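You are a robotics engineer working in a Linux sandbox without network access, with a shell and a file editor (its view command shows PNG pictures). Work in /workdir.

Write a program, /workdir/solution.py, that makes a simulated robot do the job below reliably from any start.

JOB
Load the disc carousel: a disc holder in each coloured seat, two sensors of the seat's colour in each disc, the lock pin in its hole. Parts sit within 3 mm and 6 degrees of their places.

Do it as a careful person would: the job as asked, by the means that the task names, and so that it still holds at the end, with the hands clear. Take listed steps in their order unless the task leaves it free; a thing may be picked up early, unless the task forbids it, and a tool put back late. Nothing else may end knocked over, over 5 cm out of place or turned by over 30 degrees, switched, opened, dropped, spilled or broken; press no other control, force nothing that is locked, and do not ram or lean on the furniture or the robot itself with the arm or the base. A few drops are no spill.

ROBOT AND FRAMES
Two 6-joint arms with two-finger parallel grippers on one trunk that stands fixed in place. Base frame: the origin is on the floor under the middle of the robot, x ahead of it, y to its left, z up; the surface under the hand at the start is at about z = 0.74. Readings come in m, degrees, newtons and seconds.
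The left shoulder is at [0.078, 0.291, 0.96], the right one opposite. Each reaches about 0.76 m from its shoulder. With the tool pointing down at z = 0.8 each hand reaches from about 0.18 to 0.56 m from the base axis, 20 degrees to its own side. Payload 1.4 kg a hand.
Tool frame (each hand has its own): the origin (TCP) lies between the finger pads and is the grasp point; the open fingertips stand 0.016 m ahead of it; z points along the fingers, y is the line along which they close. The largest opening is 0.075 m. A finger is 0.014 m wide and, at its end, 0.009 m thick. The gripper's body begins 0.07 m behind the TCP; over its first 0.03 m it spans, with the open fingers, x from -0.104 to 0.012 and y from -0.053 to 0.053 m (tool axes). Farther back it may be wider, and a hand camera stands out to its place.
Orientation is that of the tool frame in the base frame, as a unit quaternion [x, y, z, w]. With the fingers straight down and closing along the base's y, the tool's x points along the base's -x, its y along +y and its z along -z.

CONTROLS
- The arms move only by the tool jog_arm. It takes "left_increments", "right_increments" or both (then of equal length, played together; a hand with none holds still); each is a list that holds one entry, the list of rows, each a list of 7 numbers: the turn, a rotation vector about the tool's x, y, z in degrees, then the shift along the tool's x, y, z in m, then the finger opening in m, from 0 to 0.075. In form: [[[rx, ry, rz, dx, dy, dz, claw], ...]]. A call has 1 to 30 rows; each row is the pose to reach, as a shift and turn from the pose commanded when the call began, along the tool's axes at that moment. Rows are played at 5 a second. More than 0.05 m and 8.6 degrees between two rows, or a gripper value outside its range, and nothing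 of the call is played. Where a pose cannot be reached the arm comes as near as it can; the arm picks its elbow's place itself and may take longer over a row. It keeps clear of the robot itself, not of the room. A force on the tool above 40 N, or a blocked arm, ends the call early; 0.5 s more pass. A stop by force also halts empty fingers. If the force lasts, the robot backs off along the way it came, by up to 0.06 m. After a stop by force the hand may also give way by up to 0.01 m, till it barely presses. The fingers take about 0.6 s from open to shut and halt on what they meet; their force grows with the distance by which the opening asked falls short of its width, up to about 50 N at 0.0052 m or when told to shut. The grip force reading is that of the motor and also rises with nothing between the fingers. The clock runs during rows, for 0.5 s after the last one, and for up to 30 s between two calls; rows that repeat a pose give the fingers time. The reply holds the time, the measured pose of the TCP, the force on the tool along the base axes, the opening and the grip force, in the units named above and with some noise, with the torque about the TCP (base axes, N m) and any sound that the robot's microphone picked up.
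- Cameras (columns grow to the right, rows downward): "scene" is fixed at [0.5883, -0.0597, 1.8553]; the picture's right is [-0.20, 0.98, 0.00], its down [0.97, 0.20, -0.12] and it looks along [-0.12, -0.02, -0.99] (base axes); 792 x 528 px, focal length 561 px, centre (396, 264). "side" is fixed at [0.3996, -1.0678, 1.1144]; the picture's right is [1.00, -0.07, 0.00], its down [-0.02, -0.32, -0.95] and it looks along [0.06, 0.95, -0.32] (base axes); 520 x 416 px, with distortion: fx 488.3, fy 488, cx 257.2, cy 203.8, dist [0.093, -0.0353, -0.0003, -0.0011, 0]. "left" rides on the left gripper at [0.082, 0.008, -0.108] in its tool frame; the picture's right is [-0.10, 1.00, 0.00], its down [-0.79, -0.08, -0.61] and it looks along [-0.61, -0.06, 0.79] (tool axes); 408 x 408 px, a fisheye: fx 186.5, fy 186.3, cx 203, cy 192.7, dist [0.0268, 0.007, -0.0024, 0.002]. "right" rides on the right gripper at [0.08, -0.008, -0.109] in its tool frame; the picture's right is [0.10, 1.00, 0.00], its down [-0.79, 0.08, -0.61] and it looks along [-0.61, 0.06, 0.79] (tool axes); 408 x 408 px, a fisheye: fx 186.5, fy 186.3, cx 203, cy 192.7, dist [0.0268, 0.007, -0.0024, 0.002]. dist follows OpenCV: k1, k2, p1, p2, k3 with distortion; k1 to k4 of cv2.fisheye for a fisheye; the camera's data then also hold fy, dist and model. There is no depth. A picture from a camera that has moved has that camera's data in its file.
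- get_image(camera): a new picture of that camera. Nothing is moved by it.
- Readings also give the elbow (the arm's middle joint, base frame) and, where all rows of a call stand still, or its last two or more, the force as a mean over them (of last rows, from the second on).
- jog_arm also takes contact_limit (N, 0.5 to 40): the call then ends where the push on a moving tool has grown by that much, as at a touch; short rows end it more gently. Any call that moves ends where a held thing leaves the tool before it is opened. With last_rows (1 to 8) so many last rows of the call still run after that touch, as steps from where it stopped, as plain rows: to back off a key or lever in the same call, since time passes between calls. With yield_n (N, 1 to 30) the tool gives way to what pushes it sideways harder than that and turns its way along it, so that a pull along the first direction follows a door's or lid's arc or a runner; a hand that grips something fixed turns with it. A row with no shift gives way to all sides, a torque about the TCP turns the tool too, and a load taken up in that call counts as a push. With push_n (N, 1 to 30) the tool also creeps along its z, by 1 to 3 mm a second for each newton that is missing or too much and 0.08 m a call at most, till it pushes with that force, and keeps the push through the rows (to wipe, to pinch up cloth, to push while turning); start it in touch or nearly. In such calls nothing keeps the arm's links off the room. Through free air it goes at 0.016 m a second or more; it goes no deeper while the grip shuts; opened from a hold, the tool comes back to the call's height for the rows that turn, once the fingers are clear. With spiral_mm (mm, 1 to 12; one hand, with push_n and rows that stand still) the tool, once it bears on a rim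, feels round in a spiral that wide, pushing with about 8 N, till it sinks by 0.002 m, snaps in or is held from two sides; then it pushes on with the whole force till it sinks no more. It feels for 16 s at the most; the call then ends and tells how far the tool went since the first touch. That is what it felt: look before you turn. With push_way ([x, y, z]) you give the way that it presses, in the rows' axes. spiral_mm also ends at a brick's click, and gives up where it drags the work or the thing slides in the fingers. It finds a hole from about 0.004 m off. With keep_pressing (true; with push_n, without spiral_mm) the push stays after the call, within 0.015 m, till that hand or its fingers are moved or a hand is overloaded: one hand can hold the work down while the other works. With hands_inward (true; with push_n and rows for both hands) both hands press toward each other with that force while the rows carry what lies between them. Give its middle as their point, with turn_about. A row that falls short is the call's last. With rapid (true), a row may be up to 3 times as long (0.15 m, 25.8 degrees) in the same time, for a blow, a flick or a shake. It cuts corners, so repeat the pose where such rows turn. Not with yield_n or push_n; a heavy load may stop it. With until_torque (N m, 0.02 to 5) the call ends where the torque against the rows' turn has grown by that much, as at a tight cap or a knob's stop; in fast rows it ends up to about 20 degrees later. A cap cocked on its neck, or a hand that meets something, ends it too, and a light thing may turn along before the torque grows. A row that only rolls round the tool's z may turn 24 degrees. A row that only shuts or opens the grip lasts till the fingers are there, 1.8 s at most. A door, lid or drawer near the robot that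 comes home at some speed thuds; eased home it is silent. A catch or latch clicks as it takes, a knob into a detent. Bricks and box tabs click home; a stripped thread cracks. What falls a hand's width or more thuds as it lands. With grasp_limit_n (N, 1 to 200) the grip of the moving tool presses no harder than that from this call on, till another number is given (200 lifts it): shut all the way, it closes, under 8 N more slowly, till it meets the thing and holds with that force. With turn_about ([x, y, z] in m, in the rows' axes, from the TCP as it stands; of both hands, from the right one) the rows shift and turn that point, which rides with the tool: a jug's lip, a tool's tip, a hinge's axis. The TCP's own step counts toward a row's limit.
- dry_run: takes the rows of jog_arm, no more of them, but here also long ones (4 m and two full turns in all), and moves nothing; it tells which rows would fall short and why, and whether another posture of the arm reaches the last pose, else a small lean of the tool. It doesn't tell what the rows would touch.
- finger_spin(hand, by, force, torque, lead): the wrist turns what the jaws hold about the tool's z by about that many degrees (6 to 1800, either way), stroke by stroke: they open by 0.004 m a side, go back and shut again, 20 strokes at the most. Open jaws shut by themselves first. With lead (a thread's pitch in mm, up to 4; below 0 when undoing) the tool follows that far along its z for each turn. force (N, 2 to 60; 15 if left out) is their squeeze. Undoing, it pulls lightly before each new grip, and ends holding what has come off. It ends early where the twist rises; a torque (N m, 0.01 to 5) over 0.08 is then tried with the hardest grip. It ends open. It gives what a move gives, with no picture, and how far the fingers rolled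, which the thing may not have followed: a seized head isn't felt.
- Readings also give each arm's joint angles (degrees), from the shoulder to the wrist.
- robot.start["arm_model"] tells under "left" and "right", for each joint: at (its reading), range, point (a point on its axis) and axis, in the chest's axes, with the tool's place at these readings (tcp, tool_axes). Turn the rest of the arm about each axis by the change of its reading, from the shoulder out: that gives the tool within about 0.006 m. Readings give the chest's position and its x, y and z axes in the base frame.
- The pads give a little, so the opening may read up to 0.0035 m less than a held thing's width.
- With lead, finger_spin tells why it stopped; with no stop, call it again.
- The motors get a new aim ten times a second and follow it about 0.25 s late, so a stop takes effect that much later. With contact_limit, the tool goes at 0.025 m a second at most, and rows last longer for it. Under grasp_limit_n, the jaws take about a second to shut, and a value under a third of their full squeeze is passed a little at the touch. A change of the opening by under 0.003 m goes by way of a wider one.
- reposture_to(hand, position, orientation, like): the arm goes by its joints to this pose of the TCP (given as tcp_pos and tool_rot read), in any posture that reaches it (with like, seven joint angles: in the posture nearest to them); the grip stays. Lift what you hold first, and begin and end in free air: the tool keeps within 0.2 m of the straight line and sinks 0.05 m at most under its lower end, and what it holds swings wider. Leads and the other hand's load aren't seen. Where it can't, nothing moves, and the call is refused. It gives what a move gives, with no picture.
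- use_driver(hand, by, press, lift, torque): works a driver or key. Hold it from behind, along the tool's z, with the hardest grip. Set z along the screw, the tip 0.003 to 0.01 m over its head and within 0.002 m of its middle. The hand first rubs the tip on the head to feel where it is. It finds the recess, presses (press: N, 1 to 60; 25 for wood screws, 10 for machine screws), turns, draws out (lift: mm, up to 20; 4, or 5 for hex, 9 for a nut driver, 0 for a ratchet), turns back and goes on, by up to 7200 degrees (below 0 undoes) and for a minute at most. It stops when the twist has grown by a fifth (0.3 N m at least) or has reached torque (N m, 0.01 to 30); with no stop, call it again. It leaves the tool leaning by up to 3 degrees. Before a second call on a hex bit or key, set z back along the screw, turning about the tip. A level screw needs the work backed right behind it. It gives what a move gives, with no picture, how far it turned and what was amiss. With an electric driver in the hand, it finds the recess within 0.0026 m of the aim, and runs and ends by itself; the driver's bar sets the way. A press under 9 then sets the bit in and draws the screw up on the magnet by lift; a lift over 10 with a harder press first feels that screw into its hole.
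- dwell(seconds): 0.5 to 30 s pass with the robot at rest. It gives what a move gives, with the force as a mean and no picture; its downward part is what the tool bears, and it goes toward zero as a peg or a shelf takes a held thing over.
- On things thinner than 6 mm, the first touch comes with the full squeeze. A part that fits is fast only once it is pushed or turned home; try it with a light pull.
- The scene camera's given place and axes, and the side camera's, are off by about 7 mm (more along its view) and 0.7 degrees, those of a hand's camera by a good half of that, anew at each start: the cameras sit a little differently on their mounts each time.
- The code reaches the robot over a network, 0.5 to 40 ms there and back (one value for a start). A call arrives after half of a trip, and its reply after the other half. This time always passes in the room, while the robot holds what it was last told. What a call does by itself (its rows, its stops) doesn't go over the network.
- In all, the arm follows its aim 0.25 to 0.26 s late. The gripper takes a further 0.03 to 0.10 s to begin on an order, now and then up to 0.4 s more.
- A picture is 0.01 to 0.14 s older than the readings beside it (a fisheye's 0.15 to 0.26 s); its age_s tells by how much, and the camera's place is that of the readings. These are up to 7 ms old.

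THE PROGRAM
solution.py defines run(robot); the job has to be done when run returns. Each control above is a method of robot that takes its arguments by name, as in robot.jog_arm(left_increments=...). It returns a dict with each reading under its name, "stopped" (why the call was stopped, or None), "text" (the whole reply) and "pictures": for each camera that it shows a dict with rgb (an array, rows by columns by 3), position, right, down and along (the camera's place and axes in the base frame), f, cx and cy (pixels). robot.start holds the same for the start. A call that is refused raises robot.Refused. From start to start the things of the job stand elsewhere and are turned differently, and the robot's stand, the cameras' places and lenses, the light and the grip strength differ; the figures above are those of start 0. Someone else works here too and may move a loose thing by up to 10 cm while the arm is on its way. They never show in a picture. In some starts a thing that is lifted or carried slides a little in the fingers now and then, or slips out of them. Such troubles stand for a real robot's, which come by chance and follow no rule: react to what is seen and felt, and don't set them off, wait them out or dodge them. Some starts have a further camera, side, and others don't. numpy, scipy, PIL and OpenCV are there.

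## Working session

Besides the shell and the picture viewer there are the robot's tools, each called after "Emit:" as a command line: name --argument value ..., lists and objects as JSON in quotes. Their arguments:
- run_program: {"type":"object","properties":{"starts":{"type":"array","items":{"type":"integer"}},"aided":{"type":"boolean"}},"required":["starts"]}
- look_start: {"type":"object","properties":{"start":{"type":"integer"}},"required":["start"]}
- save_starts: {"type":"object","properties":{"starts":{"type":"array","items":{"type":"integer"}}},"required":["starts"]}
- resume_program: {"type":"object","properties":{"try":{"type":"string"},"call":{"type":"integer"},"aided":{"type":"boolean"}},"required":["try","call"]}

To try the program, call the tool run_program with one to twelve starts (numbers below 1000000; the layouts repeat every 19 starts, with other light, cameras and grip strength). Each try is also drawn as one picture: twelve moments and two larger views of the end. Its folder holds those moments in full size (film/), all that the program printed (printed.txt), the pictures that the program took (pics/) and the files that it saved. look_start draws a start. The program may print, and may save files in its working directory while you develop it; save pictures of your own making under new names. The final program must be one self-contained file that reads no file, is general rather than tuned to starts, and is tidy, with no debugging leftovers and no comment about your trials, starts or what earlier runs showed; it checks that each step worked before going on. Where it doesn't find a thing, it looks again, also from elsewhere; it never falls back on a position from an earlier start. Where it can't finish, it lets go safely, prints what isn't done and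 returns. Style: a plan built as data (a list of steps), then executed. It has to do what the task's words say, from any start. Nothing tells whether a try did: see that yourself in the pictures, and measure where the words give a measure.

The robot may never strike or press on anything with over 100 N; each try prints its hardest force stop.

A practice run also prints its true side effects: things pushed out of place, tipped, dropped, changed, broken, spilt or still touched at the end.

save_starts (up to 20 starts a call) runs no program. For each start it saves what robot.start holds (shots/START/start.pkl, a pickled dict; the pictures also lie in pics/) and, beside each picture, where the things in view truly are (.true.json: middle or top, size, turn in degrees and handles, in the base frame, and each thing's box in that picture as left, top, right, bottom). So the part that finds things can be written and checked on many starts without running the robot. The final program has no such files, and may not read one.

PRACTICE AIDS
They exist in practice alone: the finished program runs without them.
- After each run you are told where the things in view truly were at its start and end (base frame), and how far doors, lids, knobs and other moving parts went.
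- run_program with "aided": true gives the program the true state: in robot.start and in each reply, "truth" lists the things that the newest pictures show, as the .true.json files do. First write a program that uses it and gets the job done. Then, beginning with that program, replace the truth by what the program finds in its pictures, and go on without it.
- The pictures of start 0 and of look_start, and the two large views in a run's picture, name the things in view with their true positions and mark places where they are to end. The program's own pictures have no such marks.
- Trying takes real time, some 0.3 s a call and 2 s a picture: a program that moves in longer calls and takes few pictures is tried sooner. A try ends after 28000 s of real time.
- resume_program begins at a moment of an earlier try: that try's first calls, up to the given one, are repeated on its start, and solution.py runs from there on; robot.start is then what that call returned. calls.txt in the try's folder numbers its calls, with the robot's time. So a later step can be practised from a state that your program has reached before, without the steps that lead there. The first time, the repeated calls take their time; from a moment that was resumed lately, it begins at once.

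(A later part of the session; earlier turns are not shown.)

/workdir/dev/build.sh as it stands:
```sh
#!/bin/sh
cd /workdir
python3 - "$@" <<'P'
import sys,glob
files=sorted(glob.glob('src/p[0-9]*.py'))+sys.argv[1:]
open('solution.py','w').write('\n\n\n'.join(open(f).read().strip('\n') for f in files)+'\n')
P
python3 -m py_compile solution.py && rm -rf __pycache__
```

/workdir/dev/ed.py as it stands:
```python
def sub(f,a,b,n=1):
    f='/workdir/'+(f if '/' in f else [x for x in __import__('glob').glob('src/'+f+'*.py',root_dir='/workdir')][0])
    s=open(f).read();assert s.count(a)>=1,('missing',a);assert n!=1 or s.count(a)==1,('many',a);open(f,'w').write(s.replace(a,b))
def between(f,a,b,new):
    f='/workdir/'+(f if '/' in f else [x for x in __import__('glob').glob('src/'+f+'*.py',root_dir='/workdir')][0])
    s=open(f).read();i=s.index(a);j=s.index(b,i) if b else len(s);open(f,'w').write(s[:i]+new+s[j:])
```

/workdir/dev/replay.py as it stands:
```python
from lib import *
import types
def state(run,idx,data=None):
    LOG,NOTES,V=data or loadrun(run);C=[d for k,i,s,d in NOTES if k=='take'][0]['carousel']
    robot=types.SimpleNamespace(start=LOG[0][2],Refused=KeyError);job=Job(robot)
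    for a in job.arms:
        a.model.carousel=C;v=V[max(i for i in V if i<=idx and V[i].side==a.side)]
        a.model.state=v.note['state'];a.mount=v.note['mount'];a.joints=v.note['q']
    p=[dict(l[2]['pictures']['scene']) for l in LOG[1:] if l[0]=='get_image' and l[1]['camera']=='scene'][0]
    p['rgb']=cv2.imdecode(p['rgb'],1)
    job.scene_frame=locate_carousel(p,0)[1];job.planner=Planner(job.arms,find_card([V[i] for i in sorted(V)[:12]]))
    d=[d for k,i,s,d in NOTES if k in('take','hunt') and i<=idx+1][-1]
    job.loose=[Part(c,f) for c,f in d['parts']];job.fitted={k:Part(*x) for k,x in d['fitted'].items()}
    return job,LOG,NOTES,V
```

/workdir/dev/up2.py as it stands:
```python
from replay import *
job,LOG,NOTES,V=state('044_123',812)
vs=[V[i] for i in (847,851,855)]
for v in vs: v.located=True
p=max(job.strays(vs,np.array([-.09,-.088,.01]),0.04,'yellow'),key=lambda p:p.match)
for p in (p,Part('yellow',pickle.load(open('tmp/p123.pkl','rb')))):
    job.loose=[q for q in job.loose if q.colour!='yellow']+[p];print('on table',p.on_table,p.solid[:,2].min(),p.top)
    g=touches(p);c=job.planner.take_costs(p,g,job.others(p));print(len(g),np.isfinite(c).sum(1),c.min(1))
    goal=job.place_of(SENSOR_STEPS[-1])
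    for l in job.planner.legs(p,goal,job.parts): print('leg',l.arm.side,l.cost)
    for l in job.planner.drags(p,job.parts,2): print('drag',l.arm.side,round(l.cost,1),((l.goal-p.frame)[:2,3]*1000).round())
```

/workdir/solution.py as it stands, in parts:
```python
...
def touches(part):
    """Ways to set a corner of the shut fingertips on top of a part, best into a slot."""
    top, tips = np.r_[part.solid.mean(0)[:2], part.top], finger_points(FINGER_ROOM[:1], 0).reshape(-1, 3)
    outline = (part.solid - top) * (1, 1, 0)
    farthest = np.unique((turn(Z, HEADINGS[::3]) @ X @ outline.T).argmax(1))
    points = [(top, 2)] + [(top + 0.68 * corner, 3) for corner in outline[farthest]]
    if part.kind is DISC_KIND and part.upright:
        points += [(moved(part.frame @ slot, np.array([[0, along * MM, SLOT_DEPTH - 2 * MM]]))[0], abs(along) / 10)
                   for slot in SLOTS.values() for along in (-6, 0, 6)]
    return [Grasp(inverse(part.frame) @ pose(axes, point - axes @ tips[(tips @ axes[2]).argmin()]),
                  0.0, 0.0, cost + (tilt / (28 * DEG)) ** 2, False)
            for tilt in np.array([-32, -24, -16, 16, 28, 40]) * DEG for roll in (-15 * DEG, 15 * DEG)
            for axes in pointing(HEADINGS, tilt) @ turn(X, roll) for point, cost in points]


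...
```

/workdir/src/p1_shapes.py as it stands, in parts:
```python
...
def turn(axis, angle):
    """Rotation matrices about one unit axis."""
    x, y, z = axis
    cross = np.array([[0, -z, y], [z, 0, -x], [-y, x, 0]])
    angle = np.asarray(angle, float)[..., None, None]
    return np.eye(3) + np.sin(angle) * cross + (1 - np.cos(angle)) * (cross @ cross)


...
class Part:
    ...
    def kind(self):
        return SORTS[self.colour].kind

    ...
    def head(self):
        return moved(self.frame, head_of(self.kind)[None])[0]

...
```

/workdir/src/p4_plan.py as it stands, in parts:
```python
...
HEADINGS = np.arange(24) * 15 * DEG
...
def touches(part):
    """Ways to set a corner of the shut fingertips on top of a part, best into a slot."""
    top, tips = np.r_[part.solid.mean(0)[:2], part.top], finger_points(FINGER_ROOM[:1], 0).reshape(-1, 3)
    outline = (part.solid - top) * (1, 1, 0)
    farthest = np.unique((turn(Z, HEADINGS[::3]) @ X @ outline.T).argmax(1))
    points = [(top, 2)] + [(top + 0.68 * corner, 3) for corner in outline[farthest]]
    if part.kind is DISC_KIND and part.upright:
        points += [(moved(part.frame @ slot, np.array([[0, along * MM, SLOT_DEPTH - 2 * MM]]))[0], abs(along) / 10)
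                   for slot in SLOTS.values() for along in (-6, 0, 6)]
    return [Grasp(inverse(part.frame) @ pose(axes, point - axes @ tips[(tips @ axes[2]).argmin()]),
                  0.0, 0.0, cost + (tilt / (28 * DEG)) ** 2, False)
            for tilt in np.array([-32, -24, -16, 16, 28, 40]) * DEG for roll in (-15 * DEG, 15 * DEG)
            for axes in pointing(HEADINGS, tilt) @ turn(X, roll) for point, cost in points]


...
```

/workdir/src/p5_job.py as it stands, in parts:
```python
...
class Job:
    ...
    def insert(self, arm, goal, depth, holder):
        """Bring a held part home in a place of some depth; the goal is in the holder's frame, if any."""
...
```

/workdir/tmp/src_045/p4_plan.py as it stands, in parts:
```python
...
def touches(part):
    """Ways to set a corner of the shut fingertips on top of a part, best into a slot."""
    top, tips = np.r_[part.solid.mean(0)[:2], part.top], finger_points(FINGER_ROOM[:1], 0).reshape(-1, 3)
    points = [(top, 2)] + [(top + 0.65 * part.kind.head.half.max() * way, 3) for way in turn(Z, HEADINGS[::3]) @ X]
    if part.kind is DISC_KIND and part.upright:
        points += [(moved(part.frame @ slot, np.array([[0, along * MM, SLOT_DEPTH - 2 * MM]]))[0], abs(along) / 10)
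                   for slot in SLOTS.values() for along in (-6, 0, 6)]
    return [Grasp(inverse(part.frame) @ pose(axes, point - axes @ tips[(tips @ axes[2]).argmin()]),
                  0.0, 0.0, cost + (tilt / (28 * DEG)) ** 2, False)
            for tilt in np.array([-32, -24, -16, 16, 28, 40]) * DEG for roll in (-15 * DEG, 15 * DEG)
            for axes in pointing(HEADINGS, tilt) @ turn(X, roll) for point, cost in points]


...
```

```bash
cd /workdir && cat src/p1_shapes.py
```

```text
"""Load the disc carousel: five disc holders, two sensors in each, then the lock pin.

All work is done in the carousel's frame: origin on the table under its axle, x towards
the purple seat, z up. Lengths are in metres. The motors' readings are some degrees off,
so each arm is calibrated on the coloured seats, and every grasp and every insertion is
aimed with the hand's camera.
"""
from collections import Counter, namedtuple
from dataclasses import dataclass
from itertools import product

import cv2
import numpy as np
from scipy import ndimage
from scipy.spatial.transform import Rotation

MM = 0.001
DEG = np.pi / 180
X, Y, Z = np.eye(3)


class Trouble(Exception):
    """A step did not work."""


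# ---------------------------------------------------------------- poses

def turn(axis, angle):
    """Rotation matrices about one unit axis."""
    x, y, z = axis
    cross = np.array([[0, -z, y], [z, 0, -x], [-y, x, 0]])
    angle = np.asarray(angle, float)[..., None, None]
    return np.eye(3) + np.sin(angle) * cross + (1 - np.cos(angle)) * (cross @ cross)


def pose(rotation=np.eye(3), position=(0, 0, 0)):
    position = np.asarray(position, float)
    frames = np.zeros(np.broadcast_shapes(rotation.shape[:-2], position.shape[:-1]) + (4, 4))
    frames[..., :3, :3], frames[..., :3, 3], frames[..., 3, 3] = rotation, position, 1
    return frames


def inverse(frame):
    return np.linalg.inv(frame)


def moved(frame, points):
    """The points of a frame, in its parent frame."""
    return points @ np.swapaxes(frame[..., :3, :3], -1, -2) + frame[..., None, :3, 3]


def lifted(frame, height):
    return pose(position=height * Z) @ frame


def backed(tool, distance):
    """A tool frame drawn back as nearly upward as the fingers can slide along what is between them."""
    return pose(position=distance * unit(Z - tool[2, 1] * tool[:3, 1])) @ tool


def standing(x, y, z=0.0, yaw=0.0):
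    return pose(turn(Z, yaw), (x, y, z))


def yaw_of(frame):
    return np.arctan2(frame[1, 0], frame[0, 0])


def levelled(frame, like):
    """A frame with the height and the attitude of another one."""
    return pose(turn(Z, yaw_of(frame @ inverse(like))) @ like[:3, :3], (*frame[:2, 3], like[2, 3]))


def nudge(steps):
    """The frames of (shift, rotation vector) six-vectors."""
    steps = np.asarray(steps, float)
    rotation = Rotation.from_rotvec(steps[..., 3:].reshape(-1, 3)).as_matrix()
    return pose(rotation.reshape(steps.shape[:-1] + (3, 3)), steps[..., :3])


def steps_of(frames):
    """The inverse of nudge."""
    vectors = Rotation.from_matrix(frames[..., :3, :3].reshape(-1, 3, 3)).as_rotvec()
    return np.concatenate([frames[..., :3, 3], vectors.reshape(frames.shape[:-2] + (3,))], -1)


def pointing(heading, tilt):
    """Tool axes with the fingers down, tilted towards a heading; they close across it."""
    return turn(Z, heading) @ turn(Y, -np.asarray(tilt)) @ np.diag([-1.0, 1.0, -1.0])


def unit(vectors):
    return vectors / (np.linalg.norm(vectors, axis=-1, keepdims=True) + 1e-12)


def shortfall(value, enough, scale):
    return (np.maximum(enough - value, 0) / scale) ** 2


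# ---------------------------------------------------------------- shapes

class Section:
    """A convex cross-section: a box with round corners, cut off at x = flat (all in mm)."""

    def __init__(self, half_x, half_y, corner=0.0, flat=np.inf):
        self.half, self.corner, self.flat = np.array([half_x, half_y]) * MM, corner * MM, flat * MM
        angles = (np.arange(144) + 0.5) * 2.5 * DEG
        points = 1.5 * self.half * np.c_[np.cos(angles), np.sin(angles)]
        for _ in range(2):
            slopes = [self.gap(points + step) - self.gap(points - step) for step in np.eye(2) * 1e-5]
            self.normals = unit(np.stack(slopes, -1))
            for _ in range(30):
                points = points * (1 - self.gap(points) / self.half.max() / 1.5)[:, None]
        self.points = points

    def gap(self, points):
        """The distance of points from the section; below zero inside it."""
        beyond = np.abs(points[..., :2]) - self.half + self.corner
        u, v = beyond[..., 0], beyond[..., 1]
        box = np.hypot(np.maximum(u, 0), np.maximum(v, 0)) + np.minimum(np.maximum(u, v), 0)
        return np.maximum(box - self.corner, points[..., 0] - self.flat)

    def prism(self, low, high):
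        return np.vstack([np.c_[self.points[::4], np.full(36, z)] for z in (low, high)])


def circle(radius, flat=np.inf):
    return Section(radius, radius, radius, flat)


TABLE_HEIGHT = 0.74
PLATE, PLATE_BOTTOM, PLATE_TOP = circle(136.5), 34 * MM, 46 * MM
RING, RING_TOP = circle(37.3), 52 * MM
SEAT, SEAT_DEPTH = circle(29.65, flat=26.35), RING_TOP - PLATE_TOP
SEATS = {colour: standing(0, 0, PLATE_TOP, 72 * DEG * index) @ standing(92 * MM, 0)
         for index, colour in enumerate(("purple", "red", "yellow", "green", "blue"))}
DISC, DISC_HEIGHT = circle(29, flat=25.3), 20 * MM
MARK, MARK_PLACE = Section(1.63, 11.1), standing(24.07 * MM, 0, 20.3 * MM)
SLOT, SLOT_DEPTH = Section(6.25, 14.75, 4.75), 9 * MM
SLOTS = {"inner": standing(-13 * MM, 0, DISC_HEIGHT - SLOT_DEPTH),
         "outer": standing(13 * MM, 0, DISC_HEIGHT - SLOT_DEPTH)}
HUB = circle(33)
LOCK_RING, LOCK_HOLE, LOCK_DEPTH = circle(12.1), circle(8), 24 * MM
LOCK = standing(-116 * MM, 0, PLATE_TOP - LOCK_DEPTH)

# A kind of part: its bulk; its head, which is told by colour; the stem under that; where it is gripped.
Kind = namedtuple("Kind", "name bulk height head head_low head_top stem grip_height fallen")
DISC_KIND = Kind("disc holder", DISC, DISC_HEIGHT, DISC, 1.5 * MM, DISC_HEIGHT, None, 18 * MM, circle(31))
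SENSOR_KIND = Kind("sensor", Section(5.5, 14, 3), 36 * MM, Section(5.3, 12.55, 3.5), 21.3 * MM, 36.7 * MM,
                   Section(5.4, 13, 3), 26 * MM, circle(23))
PIN_KIND = Kind("lock pin", circle(11.5), 46 * MM, circle(11.1), 24 * MM, 43.5 * MM, circle(4.5), 39 * MM, circle(25))
KINDS = (DISC_KIND, SENSOR_KIND, PIN_KIND)


def head_of(kind):
    return (kind.head_low + kind.head_top) / 2 * Z


def resting(kind, attitude):
    """The frame of a part that rests on the table, turned somehow, with its middle over the origin."""
    lowest = (kind.bulk.prism(0, kind.height) @ attitude[2]).min()
    return pose(attitude, (*(-kind.height / 2 * attitude[:2, 2]), -lowest))


# The parts by colour: kind, number, paint, and hue and saturation against the table's colour.
Sort = namedtuple("Sort", "kind count paint hue saturation")
SORTS = {"black": Sort(DISC_KIND, 5, None, None, None),
         "green": Sort(SENSOR_KIND, 2, (55, 150, 75), 125, 0.55),
         "blue": Sort(SENSOR_KIND, 2, (55, 105, 205), -138, 0.55),
         "purple": Sort(SENSOR_KIND, 2, (150, 70, 180), -59, 0.40),
         "red": Sort(SENSOR_KIND, 2, (210, 55, 55), 3, 0.95),
         "yellow": Sort(SENSOR_KIND, 2, (235, 180, 45), 36, 0.80),
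         "orange": Sort(PIN_KIND, 1, (230, 80, 35), 11, 1.2)}


def similar(colour, other):
    """Whether two colours may be taken for each other."""
    return "black" in (colour, other) or abs(SORTS[colour].hue - SORTS[other].hue) < 20


# Upright prisms that the hands keep clear of: the carousel's foot, racks and bin, and its plate above the table.
Obstacle = namedtuple("Obstacle", "section frame top")
FURNITURE = [Obstacle(Section(136, 80), standing(0, 0), 12 * MM),
             Obstacle(Section(20, 111), standing(-3 * MM, -292 * MM), 13 * MM),
             Obstacle(Section(20, 111), standing(-95 * MM, -292 * MM), 13 * MM),
             Obstacle(Section(24, 24), standing(91 * MM, -235 * MM), 31 * MM),
             Obstacle(Section(120, 95), standing(395 * MM, 390 * MM), 130 * MM)]
STATION = [*FURNITURE, Obstacle(PLATE, standing(0, 0, PLATE_BOTTOM), PLATE_TOP),
           *[Obstacle(RING, seat, RING_TOP) for seat in SEATS.values()]]
NEAR_EDGE = -0.19
CARD_WIDTH, CARD_LEAN = 430 * MM, 29 * DEG


def card_gaps(card, points):
    """The distance of points from the instruction card, which leans back from the frame at the middle of its foot."""
    x, y, z = np.moveaxis(moved(inverse(card), points), -1, 0)
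    return np.maximum(np.minimum(z, 0.3) * np.sin(CARD_LEAN) - x * np.cos(CARD_LEAN), np.abs(y) - CARD_WIDTH / 2)


def met_by(top, obstacles):
    """The obstacles that a part with its top at some height doesn't pass under."""
    return [obstacle for obstacle in obstacles if obstacle.frame[2, 3] < max(top, PLATE_BOTTOM - MM)]


def least_gaps(points, obstacles):
    """The least distance of each set of points from some obstacles, up to 2 cm."""
    least, low, high = np.full(len(points), 0.02), points.min(1), points.max(1)
    for section, frame, top in obstacles:
        beyond = np.maximum(low - frame[:3, 3], frame[:3, 3] - high)[:, :2].max(1)
        near = (beyond < np.linalg.norm(section.half) + 0.02) & (low[:, 2] < top + 0.02)
        if near.any():
            aside, above = section.gap(moved(inverse(frame), points[near])), points[near, :, 2] - top
            gaps = np.where((aside > 0) & (above > 0), np.hypot(aside, above), np.maximum(aside, above))
            least[near] = np.minimum(least[near], gaps.min(1))
    return least


# A finger's outline along the tool's z: z, near edge, far edge, thickness.
FINGER = MM * np.array([[17, 6.1, -6.2, 2.4], [8, 6.5, -14.2, 3.7], [0, 6.4, -20.3, 5.1],
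                        [-10, 6.4, -26.5, 7.0], [-20, 7.1, -32.8, 10.3], [-32, 6.9, -40.7, 15.4],
                        [-44, 7.3, -49.9, 20.1], [-50, 12, -90, 23], [-70, 12, -90, 23]])
# The room that a finger needs, as boxes that reach back from their z.
FINGER_ROOM = MM * np.array([[19.5, 7, -7, 9], [14, 7, -15, 9], [7.5, 7, -31, 9.4], [-4.5, 7, -50, 18],
                             [-18, 7, -72, 18], [-27, 7, -90, 24], [-38, 7, -98, 31]])
PAD = 10 * MM * Z
WIDEST = 75 * MM


def finger_points(shape, opening):
    """The corners of both fingers, by finger and section."""
    z, near, far, thickness = shape.T
    finger = np.stack([np.c_[x, opening / 2 + y, z] for x in (near, far) for y in (0 * thickness, thickness)], 1)
    return np.stack([finger, finger * (1, -1, 1)])


def finger_gaps(tools, shut, opening, obstacles):
    """For each tool frame: about how far fingers that open or shut stay from the obstacles' top edges, up to 2 cm."""
    rims = np.vstack([moved(frame, np.c_[section.points, np.full(len(section.points), top - frame[2, 3])])
                      for section, frame, top in obstacles])
    near = (rims > tools[:, :3, 3].min(0) - 0.12) & (rims < tools[:, :3, 3].max(0) + 0.12)
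    x, y, z = np.moveaxis(moved(inverse(tools), rims[near.all(1)]), -1, 0)
    y, stroke = np.abs(y) - opening / 2, (opening - shut) / 2
    close = (y > -0.02 - stroke) & (y < 0.05) & (x < 0.03) & (z < 0.04 + np.minimum(x / 2, 0))
    x, y, z, least = x[close], y[close], z[close], np.full(len(tools), 0.02)
    gaps = [np.max([x - near, far - x, -y - stroke, y - thickness, z - tip], 0)
            for tip, near, far, thickness in FINGER_ROOM]
    np.minimum.at(least, close.nonzero()[0], np.min(gaps, 0))
    return least


def box_points(low, high, counts):
    axes = [np.linspace(*span) for span in zip(low, high, counts)]
    return MM * np.stack(np.meshgrid(*axes), -1).reshape(-1, 3)


# Where the floor shows beyond the table's near edge, at the table's height.
FLOOR_TILES = [box_points((-200, y, 0), (2, y + 40, 0), (2, 2, 1)) + NEAR_EDGE * X for y in range(-720, 720, 40)]
BODY = box_points((-104, -53, -70), (12, 53, -100), (7, 7, 2))
CAMERA_BOX = box_points((-13, -13, -26), (13, 13, 1), (3, 3, 2))


def hand_points(opening, mount):
    return np.vstack([finger_points(FINGER_ROOM, opening).reshape(-1, 3), BODY, moved(mount, CAMERA_BOX)])


# The robot keeps balls on either side of each hand (x, y, z, radius) off its upper arm and its shoulder plate.
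HAND_BALLS = MM * np.array([[x, side * y, z, radius] for side in (1, -1) for x, y, z, radius in (
    (9, 49, 16, 19), (-5, 42, -10, 38), (1, 55, -45, 32), (-83, 45, -59, 44),
    (-34, 26, -46, 61), (-33, 0, -137, 77), (81, 4, -126, 38))])
TRUNK_CENTRE, TRUNK_HALF, ARM_RADIUS = np.array([0, 0, 0.8235]), np.array([0.14, 0.42, 0.0235]), 28 * MM
# That plate as the cameras see it, and in tiles: what it surely covers, and the front rim that it may cover.
TRUNK, TRUNK_TOP = Section(163, 437), 0.859
TRUNK_TILES = np.array([[box_points((back, y, 859), (front, y + 25, 859), (2, 2, 1)) for y in range(-450, 450, 25)]
                        for back, front in ((55, 100), (100, 145), (135, 174))])


@dataclass(eq=False)
class Part:
    colour: str
    frame: np.ndarray
    error: float = np.inf
    match: float = 0.0
    view: object = None

    @property
    def kind(self):
        return SORTS[self.colour].kind

    @property
    def upright(self):
        return bool(self.frame[2, 2] > 0.94)

    @property
    def on_table(self):
        return self.solid[:, 2].min() < 3 * MM

    @property
    def solid(self):
        return moved(self.frame, self.kind.bulk.prism(0, self.kind.height))

    @property
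    def top(self):
        return self.solid[:, 2].max()

    @property
    def obstacle(self):
        if self.upright:
            return Obstacle(self.kind.bulk, self.frame, self.top)
        return Obstacle(self.kind.fallen, pose(position=self.solid.mean(0)), self.top)

    @property
    def head(self):
        return moved(self.frame, head_of(self.kind)[None])[0]

    @property
    def merit(self):
        return self.match ** 2 / self.error

    def distance(self, other):
        return np.linalg.norm((self.head - other.head)[:2])

    def may_be(self, other):
        """Whether this sighting may be of a part that is known already."""
        doubt = 2 * self.error * (self.colour == other.colour)
        return self.distance(other) < self.kind.bulk.half.min() + other.kind.bulk.half.min() + doubt
```

```bash
cd /workdir && export OMP_NUM_THREADS=1 && sh dev/build.sh && echo "--- corners" && timeout 250 python3 dev/up2.py 2>&1 | tail -30
cp src/p4_plan.py tmp/p4_corners.py
python3 - <<'P'
import sys;sys.path.insert(0,'dev')
from ed import *
sub('p4','''    outline = (part.solid - top) * (1, 1, 0)
    farthest = np.unique((turn(Z, HEADINGS[::3]) @ X @ outline.T).argmax(1))
    points = [(top, 2)] + [(top + 0.68 * corner, 3) for corner in outline[farthest]]
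''','''    points = [(top, 2)] + [(top + 0.65 * part.kind.head.half.max() * way, 3) for way in turn(Z, HEADINGS[::3]) @ X]
''')
P
sh dev/build.sh && echo "--- old" && timeout 250 python3 dev/up2.py 2>&1 | tail -30
```

```text
--- corners
on table False 0.004707766332718207 0.015707766371158217
1440 [2 0] [15.2385     inf]
drag left 27.7 [-35. -35.]
drag left 27.7 [-25. -43.]
drag left 26.5 [-43. -74.]
drag left 27.4 [-13. -48.]
drag left 29.0 [ -0. -50.]
drag left 41.5 [ 13. -48.]
on table True -0.0027623623822053047 0.016781048599359215
2016 [4 0] [14.4832     inf]
drag left 27.3 [-35. -35.]
drag left 28.1 [-25. -43.]
drag left 27.5 [-43. -74.]
drag left 27.9 [-13. -48.]
drag left 30.4 [ -0. -50.]
drag left 42.9 [ 13. -48.]
--- old
on table False 0.004707766332718207 0.015707766371158217
2592 [0 0] [inf inf]
on table True -0.0027623623822053047 0.016781048599359215
2592 [0 0] [inf inf]
```

```bash
cd /workdir && export OMP_NUM_THREADS=1 && python3 - <<'P'
import sys;sys.path.insert(0,'dev')
from ed import *
sub('p4','''    points = [(top, 2)] + [(top + 0.65 * part.kind.head.half.max() * way, 3) for way in turn(Z, HEADINGS[::3]) @ X]
''','''    ways, outline = turn(Z, HEADINGS[::3]) @ X, (part.solid - top) * (1, 1, 0)
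    points = [(top, 2)] + [(top + 0.65 * part.kind.head.half.max() * way, 3) for way in ways]
    points += [(top + 0.68 * corner, 8) for corner in outline[np.unique((ways @ outline.T).argmax(1))]]
''')
sub('p4','''"""Ways to set a corner of the shut fingertips on top of a part, best into a slot."""''','''"""Ways to set a corner of the shut fingertips on top of a part: best into a slot, worst on a far end."""''')
P
sh dev/build.sh && timeout 250 python3 dev/up2.py 2>&1 | tail -30; python3 dev/unused.py; wc solution.py
```

```text
on table False 0.004707766332718207 0.015707766371158217
3744 [2 0] [20.2385     inf]
drag left 32.7 [-35. -35.]
drag left 32.7 [-25. -43.]
drag left 31.5 [-43. -74.]
drag left 32.4 [-13. -48.]
drag left 34.0 [ -0. -50.]
drag left 46.5 [ 13. -48.]
on table True -0.0027623623822053047 0.016781048599359215
4320 [4 0] [19.4832     inf]
drag left 32.3 [-35. -35.]
drag left 33.1 [-25. -43.]
drag left 32.5 [-43. -74.]
drag left 32.9 [-13. -48.]
drag left 35.4 [ -0. -50.]
drag left 47.9 [ 13. -48.]
unused []
long []
  2193  14282 113744 solution.py
```

```bash
cd /workdir && cat src/p3_arm.py
```

```text
# ---------------------------------------------------------------- arms

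# With its elbow nearly straight an arm doesn't follow its commands.
LEAST_BEND = 22 * DEG


class Chain:
    """One arm's six joints in the base frame, as its motors read them."""

    JOINTS = [0, 1, 3, 4, 5, 6]
    UPRIGHT = np.array([0, 0, 90, 90, 90, 0]) * DEG

    def __init__(self, start, side):
        model = start["arm_model"][side]
        chest = pose(np.array(start["chest axes"]).T, start["chest position"])
        self.limits = np.radians(model["range"])[self.JOINTS]
        self.first = self.zero = np.radians(model["at"])[self.JOINTS]
        self.points = moved(chest, np.array(model["point"])[self.JOINTS])
        self.axes = unit(np.array(model["axis"])[self.JOINTS]) @ chest[:3, :3].T
        self.tool = chest @ pose(Rotation.from_matrix(np.array(model["tool_axes"]).T).as_matrix(), model["tcp"])
        self.tool, self.points, self.axes = self.links(self.UPRIGHT)
        self.zero = self.UPRIGHT
        self.signs = np.sign(self.axes[range(6), [2, 1, 1, 1, 0, 2]])

    def links(self, joints):
        """The tool's frame, and each joint's point and axis."""
        frame, points, axes = pose(position=0 * joints[..., :3]), [], []
        for k, (point, axis) in enumerate(zip(self.points, self.axes)):
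            points.append(frame[..., :3, :3] @ point + frame[..., :3, 3])
            axes.append(frame[..., :3, :3] @ axis)
            rotation = turn(axis, joints[..., k] - self.zero[k])
            frame = frame @ pose(rotation, point - rotation @ point)
        return frame @ self.tool, np.stack(points, -2), np.stack(axes, -2)

    def forward(self, joints):
        return self.links(joints)[0]

    def solve(self, tool):
        """The joints for tool frames."""
        def planar(vector):
            return vector[..., 0] - 1j * vector[..., 2]

        points = self.points
        rotation = tool[..., :3, :3] @ self.tool[:3, :3].T
        wrist_at_zero = np.r_[points[5, :2], points[4, 2]]
        wrist = tool[..., :3, 3] - rotation @ (self.tool[:3, 3] - wrist_at_zero) - points[0]
        swing = np.arctan2(wrist[..., 1], wrist[..., 0])
        rest = turn(Z, -swing) @ rotation
        pitch = np.arctan2(rest[..., 0, 2], rest[..., 2, 2])
        lean = -np.arcsin(np.clip(rest[..., 1, 2], -1, 1))
        roll = np.arctan2(rest[..., 1, 0], rest[..., 1, 1])
        span = (np.hypot(wrist[..., 0], wrist[..., 1]) - 1j * wrist[..., 2] - planar(points[1] - points[0])
                - planar(wrist_at_zero - points[3]) * np.exp(1j * pitch))
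        upper, fore = planar(points[2] - points[1]), planar(points[3] - points[2])
        bend = np.arccos(np.clip((abs(span) ** 2 - abs(upper) ** 2 - abs(fore) ** 2) / (2 * abs(upper * fore)), -1, 1))
        elbow = bend - np.angle(fore / upper)
        shoulder = np.angle(span / (upper + fore * np.exp(1j * elbow)))
        return self.UPRIGHT + self.signs * np.stack([swing, shoulder, elbow, pitch - shoulder - elbow, lean, roll], -1)

    def trunk_gaps(self, joints):
        """How much nearer to itself the robot lets the hand come."""
        tool, points, _ = self.links(joints)
        centres = moved(tool, HAND_BALLS[:, :3])
        beyond = np.abs(centres - TRUNK_CENTRE) - TRUNK_HALF
        plate = np.linalg.norm(np.maximum(beyond, 0), axis=-1) + np.minimum(beyond.max(-1), 0)
        offsets, upper = centres - points[..., 1:2, :], unit(points[..., 2:3, :] - points[..., 1:2, :])
        arm = np.linalg.norm(offsets - np.maximum((offsets * upper).sum(-1, keepdims=True), 0) * upper, axis=-1)
        return (np.minimum(plate, arm - ARM_RADIUS) - HAND_BALLS[:, 3]).min(-1)

    def weight(self, joints):
        """The torque of the arm's own weight on each joint, roughly."""
        tool, points, axes = self.links(joints)
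        centres = [(points[..., k, :] + points[..., k + 1, :]) / 2 for k in (1, 2, 3)]
        centres += [points[..., 5, :], tool[..., :3, :3] @ (-0.044, 0, -0.09) + tool[..., :3, 3]]
        torques = np.zeros(joints.shape)
        for link, (centre, mass) in enumerate(zip(centres, (1.2, 1.0, 0.45, 0.4, 0.6)), 1):
            levers = np.cross(centre[..., None, :] - points, -9.81 * mass * Z)
            torques += (axes * levers).sum(-1) * (np.arange(6) <= link)
        return torques


class Calibration:
    """Where an arm's camera truly is for given readings, learnt from views of the seats."""

    # Six numbers each: base, joint offsets, sag per N m, play by weight, play by motion, camera.
    MEAN = np.array([[0, 0, 0, 0, 0, 0], [0, 0, 0, 0, 0, 0], [0, 0.05, 0.07, 0.4, 0.65, 0],
                     [0, 0, 0, 0.15, 0.05, 0], [0.14, 0.07, 0.03, 0.03, 0.08, 0.04], [0, 0, 0, 0, 0, 0]]) * DEG
    SPREAD = np.array([[25 * MM, 25 * MM, 8 * MM, 0.3 * DEG, 0.3 * DEG, 2.5 * DEG],
                       np.array([0, 2, 2, 2, 2, 2]) * DEG, np.array([0, 0.05, 0.08, 0.25, 0.4, 0]) * DEG,
                       np.array([0, 0, 0, 0.15, 0.1, 0]) * DEG, np.full(6, 0.05 * DEG),
                       [5 * MM, 5 * MM, 5 * MM, 0.8 * DEG, 0.8 * DEG, 0.8 * DEG]])
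    SCATTER = np.array([0.35 * MM] * 3 + [0.07 * DEG] * 3)

    def __init__(self, chain, mount, carousel):
        self.chain, self.mount, self.carousel = chain, mount, carousel
        self.state, self.covariance, self.views = np.zeros(36), np.eye(36), []

    def terms(self, state):
        return np.moveaxis(self.MEAN + self.SPREAD * state.reshape(state.shape[:-1] + (6, 6)), -2, 0)

    @property
    def play(self):
        return np.maximum(self.terms(self.state)[4], 0.01 * DEG)

    def ends(self, terms):
        """The base frame in the carousel's, and the camera's frame in the tool's."""
        shoulder = pose(position=self.chain.points[0])
        return inverse(self.carousel) @ shoulder @ nudge(terms[0]) @ inverse(shoulder), self.mount @ nudge(terms[5])

    def droop(self, joints, terms):
        weight = self.chain.weight(joints)
        return terms[1] + terms[2] * weight + terms[3] * np.tanh(weight / 0.1)

    def camera(self, joints, slack, state=None):
        terms = self.terms(self.state if state is None else state)
        base, eye = self.ends(terms)
        return base @ self.chain.forward(joints + self.droop(joints, terms) - terms[4] * slack) @ eye

    def joints(self, cameras):
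        """The readings for camera frames, and how far they stay from a limit or a straight elbow."""
        terms = self.terms(self.state)
        base, eye = self.ends(terms)
        true = self.chain.solve(inverse(base) @ cameras @ inverse(eye))
        joints = true - self.droop(true - terms[1], terms)
        room = np.minimum(joints - self.chain.limits[:, 0], self.chain.limits[:, 1] - joints).min(-1)
        return joints, np.minimum(room, (np.minimum(true[..., 2], joints[..., 2]) - LEAST_BEND) / 2)

    def misses(self, joints, slack, cameras):
        """How far the model is from camera frames, and the slopes of that."""
        states = self.state + np.vstack([np.zeros(36), 1e-4 * np.eye(36)])
        misses = steps_of(inverse(cameras) @ self.camera(joints, slack, states[:, None]))
        return misses[0], np.moveaxis(misses[1:] - misses[0], 0, -1) / 1e-4

    def spread(self, joints, slack):
        """The square root of the camera frame's covariance."""
        slopes = self.misses(joints[None], slack[None], self.camera(joints, slack)[None])[1][0]
        return np.linalg.cholesky(slopes @ self.covariance @ slopes.T + np.diag((1.5 * self.SCATTER) ** 2))

    def learn(self, joints, slack, camera, information):
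        noise = np.linalg.inv(information + np.eye(6)) + np.diag(self.SCATTER ** 2)
        self.views.append((joints, slack, camera, np.linalg.inv(np.linalg.cholesky(noise))))
        joints, slack, cameras, whiten = map(np.array, zip(*self.views))
        for _ in range(3):
            misses, slopes = self.misses(joints, slack, cameras)
            misses, slopes = (whiten @ misses[..., None])[..., 0], whiten @ slopes
            trust = np.ones(len(misses))
            if len(misses) > 6:
                trust = (1 + (misses ** 2).sum(1) / 25) ** -0.5
            misses, slopes = (misses * trust[:, None]).ravel(), (slopes * trust[:, None, None]).reshape(-1, 36)
            self.covariance = np.linalg.inv(slopes.T @ slopes + np.eye(36))
            self.state = self.state - self.covariance @ (slopes.T @ misses + self.state)


# The height at which a hand crosses the table, and its greatest distance from the shoulder then.
CRUISE, SWING = 0.18, 0.5


class Arm:
    """One arm with its gripper and camera. Its tool frames are true ones, in the carousel's frame."""

    # A moving joint trails its command by FRICTION, give or take JUMP. On turning back,
    # that changes by STICK for each degree.
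    FRICTION = np.array([0.25, 0.8, 0.22, 0.36, 0.5, 0.44]) * DEG
    JUMP = np.array([0.03, 0.17, 0.15, 0.17, 0.22, 0.12]) * DEG
    STICK = np.array([1.2, 8.0, 3.0, 4.0, 5.0, 5.0])
    # A joint at rest starts to move at about this lead, and a small step errs by STEP_ERROR.
    BREAKAWAY = np.array([0.39, 1.1, 0.52, 0.52, 0.6, 0.5]) * DEG
    STEP_ERROR = np.array([0.06, 0.14, 0.16, 0.12, 0.09, 0.09]) * DEG
    SUBSETS = np.indices((2,) * 6).reshape(6, -1).T

    def __init__(self, robot, side):
        self.robot, self.side = robot, side
        self.outward = 1 if side == "left" else -1
        self.chain = Chain(robot.start, side)
        self.joints = self.command = self.chain.first
        self.slack, self.breakaway = np.zeros(6), np.array([self.BREAKAWAY] * 2)
        self.opening, self.width = WIDEST, robot.start[side + "_width"]
        self.mount = inverse(self.chain.forward(self.joints)) @ camera_pose(robot.start["pictures"][side])
        self.model = Calibration(self.chain, self.mount, standing(0, 0, TABLE_HEIGHT))
        self.trim, self.bound_for, self.parked, self.held = np.eye(4), np.eye(4), False, None

    @property
    def tool(self):
        return self.trim @ self.model.camera(self.joints, self.slack) @ inverse(self.mount)

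    @property
    def holding(self):
        return self.held is not None and self.width > 4 * MM

    @property
    def base(self):
        return inverse(self.model.carousel) @ pose(position=self.model.terms(self.model.state)[0][:3])

    @property
    def shoulder(self):
        return moved(self.base, self.chain.points[:1])[0]

    def reach(self, tools):
        """The joints for tool frames, and their margins."""
        return self.model.joints(inverse(self.trim) @ tools @ self.mount)

    def solids(self):
        """The whole arm, generously, as convex solids."""
        tool, points, _ = self.chain.links(self.joints)
        cube = box_points((-65,) * 3, (65,) * 3, (2, 2, 2))
        links = [np.vstack([points[a] + cube, points[b] + cube]) for a, b in ((0, 2), (2, 3), (3, 5))]
        hand = moved(tool, box_points((-130, -80, -150), (130, 80, 40), (2, 2, 2)))
        return [moved(self.base, solid) for solid in links + [hand]]

    def note(self, joints):
        self.slack = np.clip(self.slack + (joints - self.joints) / self.model.play, -1, 1)
        self.joints = joints

    def read(self, reply):
        """Take the joints from a reply: its angles, refined by its finer reading of the tool."""
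        joints = np.radians(reply[self.side + "_joint angles"])[Chain.JOINTS]
        told = pose(Rotation.from_quat(reply[self.side + "_tool_rot"]).as_matrix(), reply[self.side + "_tcp_pos"])
        misses = steps_of(inverse(told) @ self.chain.forward(joints + np.vstack([np.zeros(6), 1e-6 * np.eye(6)])))
        misses = misses / np.array([0.06 * MM] * 3 + [0.05 * DEG] * 3)
        slopes = (misses[1:] - misses[0]) / 1e-6
        self.note(joints - np.linalg.solve(slopes @ slopes.T + np.eye(6) / (0.04 * DEG) ** 2, slopes @ misses[0]))
        self.width = reply[self.side + "_width"]

    def send(self, commands):
        """Play joint commands, a row each, with more rows between those that lie far apart."""
        rows, commands = [], np.clip(commands, *(self.chain.limits + (DEG / 2, -DEG / 2)).T)
        commands[:, 2] = np.maximum(commands[:, 2], LEAST_BEND - 2 * DEG)
        for start, end in zip([self.command, *commands], commands):
            for count in range(1, 200):
                frames = self.chain.forward(np.linspace(start, end, count + 1))
                steps = steps_of(inverse(frames[:-1]) @ frames[1:])
                if max(np.linalg.norm(steps[:, :3], axis=1).max() / 0.04,
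                       np.linalg.norm(steps[:, 3:], axis=1).max() / (8.2 * DEG),
                       np.abs(end - start)[:3].max() / count / (6 * DEG)) < 1:
                    break
            rows.extend(np.linspace(start, end, count + 1)[1:])
        for first in range(0, len(rows), 30):
            batch = np.array(rows[first:first + 30])
            steps = steps_of(inverse(self.chain.forward(self.command)) @ self.chain.forward(batch))
            table = np.c_[steps[:, 3:] / DEG, steps[:, :3], np.full(len(batch), self.opening)]
            reply = self.robot.jog_arm(**{self.side + "_increments": [table.tolist()]})
            self.command = batch[-1]
            self.read(reply)
            if reply["stopped"] or any(name.startswith(self.side + " hand out of reach") for name in reply):
                astray, self.command = np.abs(self.command - self.joints).max() > 3 * DEG, self.joints
                self.rest()
                if reply["stopped"] or astray:
                    raise Trouble(f"the {self.side} arm was stopped: {reply['stopped'] or 'out of reach'}")
        return reply

    def rest(self):
        """Make the arm's aim the place where it is; rows only ever tell it changes of its aim."""
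        tool = self.chain.forward(self.joints)
        try:
            reply = self.robot.reposture_to(hand=self.side, position=tool[:3, 3].tolist(),
                                            orientation=Rotation.from_matrix(tool[:3, :3]).as_quat().tolist(),
                                            like=np.insert(self.joints / DEG, 2, 0).tolist())
        except self.robot.Refused:
            return
        self.command = self.joints
        self.read(reply)
        if reply["stopped"]:
            self.command = self.joints

    def follow(self, path):
        """Move along joint waypoints, leading each joint by its play and its friction."""
        play, most = self.model.play, self.FRICTION + 2 * self.JUMP
        joints, slack, lag, commands = self.joints, self.slack, np.clip(self.command - self.joints, -most, most), []
        for goal in path:
            travel = goal - (joints - play * slack)
            moving = np.abs(travel) > self.JUMP / 2
            slack = np.where(moving, np.sign(travel), slack)
            step = np.where(moving, goal + play * slack - joints, 0)
            limit = np.maximum(self.FRICTION, np.sign(step) * lag - np.abs(step) / 2)
            lag = np.where(moving, np.clip(lag + self.STICK * step, -limit, limit), lag)
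            joints = joints + step
            commands.append(joints + lag)
        return self.send(commands + commands[-1:])

    def line(self, goal, step=7 * MM):
        """Move the tool straight to a frame, by about one step a row."""
        start = self.tool
        change = steps_of(inverse(start) @ goal)
        count = max(1, round(np.linalg.norm(change[:3]) / step))
        path, margins = self.reach(start @ nudge(np.arange(1, count + 1)[:, None] / count * change))
        if margins.min() < -DEG:
            raise Trouble(f"the {self.side} arm can't reach")
        return self.follow(path)

    def within_reach(self, tool, pull=0.0, margin=2 * DEG):
        """The frame itself or, tilted or drawn towards the shoulder, the nearest that can be reached."""
        outward = unit((tool[:3, 3] - self.shoulder) * (1, 1, 0))
        tilts, pulls = [grid.ravel() for grid in np.meshgrid(np.arange(-24, 31) * DEG, np.linspace(0, pull, 21))]
        frames = pose(turn(np.cross(outward, Z), tilts) @ tool[:3, :3], tool[:3, 3] - pulls[:, None] * outward)
        lack = np.maximum(margin - self.reach(frames)[1], 0)
        return self.off_trunk(frames[np.argmin(np.abs(tilts) + 5 * pulls + 20 * lack)])

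    def off_trunk(self, tool):
        """The frame itself or, slid forward between the fingers, the nearest that stays clear of the robot."""
        ahead, across, shifts = self.base[:3, 0], tool[:3, 1], np.arange(40) * MM
        frames = pose(position=shifts[:, None] * unit(ahead - ahead @ across * across)) @ tool
        return frames[np.argmin(shifts + 10 * np.maximum(9 * MM - self.chain.trunk_gaps(self.reach(frames)[0]), 0))]

    def travel(self, goal):
        """Rise, swing over everything and come down to a frame."""
        def upright(frame):
            rise, heights = CRUISE - frame[2, 3], 3 * MM * np.arange(1, 9) ** 2
            heights = [*heights[heights < rise], max(rise, 0)]
            return [frame] + [self.within_reach(lifted(frame, height), height / 3, min(height * 3, 4 * DEG))
                              for height in heights]

        up, (down, margins) = self.reach(np.array(upright(self.tool)))[0], self.reach(np.array(upright(goal)))
        self.bound_for = goal
        if margins.min() < -DEG:
            raise Trouble(f"the {self.side} arm can't reach")
        count = int(np.abs(down[-1] - up[-1]).max() / (20 * DEG)) + 2
        over = []
        for joints in np.linspace(up[-1], down[-1], count + 1)[1:-1]:
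            frame = self.model.camera(joints, np.zeros(6)) @ inverse(self.mount)
            frame = lifted(frame, max(CRUISE - frame[2, 3], 0))
            offset = (frame[:3, 3] - self.shoulder) * (1, 1, 0)
            frame[:3, 3] -= unit(offset) * max(np.linalg.norm(offset) - SWING, 0)
            over.append(self.reach(self.within_reach(frame, 0.05, 4 * DEG))[0])
        self.parked = False
        self.follow([*up[1:], up[-1], *over, down[-1], *down[::-1]])
        self.rest()

    def station(self, position, turned=0.0, tilt=0.0):
        """A frame to look or wait from, turned from the shoulder's bearing; it leans towards a position too near."""
        offset = (position - self.shoulder)[:2]
        bearing, distance = np.arctan2(offset[1], offset[0]), np.linalg.norm(offset)
        place = self.shoulder[:2] + offset * np.clip(distance, 0.28, 0.58) / distance
        tilt -= np.arctan2(max(0.28 - distance, 0), 0.2)
        return self.within_reach(pose(pointing(bearing + turned, tilt), (*place, position[2])), 0.15, 4 * DEG)

    def park(self):
        if not self.parked:
            aside = self.model.carousel[:3, :3].T @ (0.12, 0.26 * self.outward, 0)
            self.travel(self.station(self.shoulder * (1, 1, 0) + aside + 0.23 * Z))
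            self.parked = True

    def miss(self, goal, point=PAD):
        """How far a point of the tool is from where it is at a frame."""
        return (moved(self.tool, point[None]) - moved(goal, point[None]))[0]

    def inch(self, steps, rows=1):
        """Turn joints by small steps: a short lead breaks their friction, then all are left at ease."""
        start, way = self.joints, np.sign(steps)
        end = start + steps + self.model.play * (way - self.slack) * np.abs(way)
        lead = way * self.breakaway[(way > 0).astype(int), range(6)]
        self.send([*(np.linspace(start, end, rows + 1)[1:] + lead), end + lead, end])
        return (end - self.joints) * way

    def slopes(self, goal, point):
        """How far a point of the tool and its axes are from a goal, and how each joint changes that."""
        probes = self.joints - self.model.play * self.slack + np.vstack([np.zeros(6), 1e-5 * np.eye(6)])
        tools = self.trim @ self.model.camera(probes, 0) @ inverse(self.mount)
        misses = np.c_[moved(tools, point[None])[:, 0] - moved(goal, point[None]),
                       steps_of(tools @ inverse(goal))[:, 3:]]
        return misses[0], (misses[1:] - misses[0]) / 1e-5

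    def dip(self, drop, point=PAD):
        """Lower a point of the tool by the shoulder alone: its arc is exact, as the other joints stick."""
        self.inch(np.eye(6)[1] * -drop / self.slopes(self.tool, point)[1][1, 2], rows=2)

    def settle(self, goal, leeway, point=PAD, over=0.0, rounds=8):
        """Bring a point of the tool to its goal, within a leeway aside, in height and in angle.

        With over, it stays that high over the goal, at the place from which a dip leads there.
        Every joint that moves adds its own error, so as few are moved as will do.
        """
        leeway = np.repeat(leeway, (2, 1, 3))
        for _ in range(rounds):
            miss, slopes = self.slopes(goal, point)
            if over:
                arc = slopes[1] / slopes[1, 2] - np.eye(6)[2]
                miss, slopes = miss - miss[2] * arc - over * np.eye(6)[2], slopes - slopes[:, 2:3] * arc
            miss, slopes = miss / leeway, slopes / leeway
            if max(np.linalg.norm(miss[:2]), abs(miss[2]), np.linalg.norm(miss[3:])) < 1:
                return True
            steps = -miss @ np.linalg.pinv(self.SUBSETS[1:, :, None] * slopes)
            steps /= np.maximum(np.abs(steps).max(1, keepdims=True) / (1.5 * DEG), 1)
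            errors = (self.STEP_ERROR ** 2 * self.SUBSETS[1:] + (steps / 6) ** 2) @ (slopes ** 2).sum(1)
            step = (steps * self.SUBSETS[1:])[(((miss + steps @ slopes) ** 2).sum(1) + errors).argmin()]
            shortfalls = self.inch(step)
            learnt = self.breakaway + np.array([step < 0, step > 0]) * shortfalls / 4
            self.breakaway = np.clip(learnt, 0.4 * self.BREAKAWAY, 2 * self.BREAKAWAY)
        return False

    def press(self, drop, shake=0.0):
        """Press straight down; shaking to and fro lets a part slip off a ledge."""
        sways = turn(Z, np.arange(9) * 160 * DEG) @ (shake * X) if shake else np.zeros((0, 3))
        offsets = np.vstack([-drop / 2 * Z, np.repeat(sways, 2, 0) - drop * Z, -drop * Z])
        self.follow(self.reach(pose(position=offsets) @ self.tool)[0])

    def grip(self, opening):
        self.opening = float(np.clip(opening, 0, WIDEST))
        return self.send([self.command])

    def look(self, fitted):
        """Take a picture, and fit the camera's frame to the seats that show in it."""
        self.send([self.joints] * 2)
        picture = self.robot.get_image(camera=self.side)["pictures"][self.side]
        view = View(picture, self.model.camera(self.joints, self.slack))
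        spread = self.model.spread(self.joints, self.slack)
        tool = view.frame @ inverse(self.mount)
        view.hidden = view.border | cv2.dilate(view.cover(hand_solids(tool, self.width)), np.ones((3, 3)))
        back, middle, rim = map(view.cover, moved(self.base, TRUNK_TILES))
        view.hidden |= back | middle
        view.hidden |= dark_within(view, rim)
        hidden = view.hidden | view.cover([part.solid for part in fitted])
        if self.held:
            hidden |= view.cover([moved(tool, self.held.solid)])
        guess, reaches = view.frame, (4, 3, 2, 1.5)
        if len(self.model.views) < 4:
            view.frame = guess = inverse(find_seats(view, (0, 0), (0.2, 0.2), [0.0])) @ guess
            reaches = (10, 8, 6) + reaches
        sight = (view, hidden, lambda steps: inverse(guess @ nudge(steps)), seat_edges)
        fit = fit_edges([sight], spread, reaches)
        if fit.share < 0.7:
            wider = fit_edges([sight], np.array([4 * MM] * 3 + [0.8 * DEG] * 3), (10, 8, 6, 4, 3, 2, 1.5))
            if wider.matched > 40 and wider.share > max(fit.share + 0.15, 0.7):
                fit = wider
        view.located = fit.matched > 25 and fit.share > 0.55
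        if view.located:
            view.frame = guess @ nudge(fit.steps)
            self.model.learn(self.joints, self.slack, view.frame, fit.information)
        else:
            view.frame = self.model.camera(self.joints, self.slack)
        self.trim = view.frame @ inverse(self.model.camera(self.joints, self.slack))
        return view

    def find_fingers(self, views, widths):
        """Fit the camera's place on the hand to the fingers' outline, seen at some widths."""
        _, guess = self.model.ends(self.model.terms(self.model.state))
        sights = [(view, view.border, lambda steps: inverse(guess @ nudge(steps)),
                   lambda eye, width=width: finger_edges(width)) for view, width in zip(views, widths)]
        fit = fit_edges(sights, np.array([5 * MM] * 3 + [0.3 * DEG] * 3), (14, 14, 10, 10, 7, 5, 3, 2, 1.5))
        if fit.share < 0.65:
            raise Trouble(f"the {self.side} camera doesn't show the fingers")
        self.mount = guess @ nudge(fit.steps)
```

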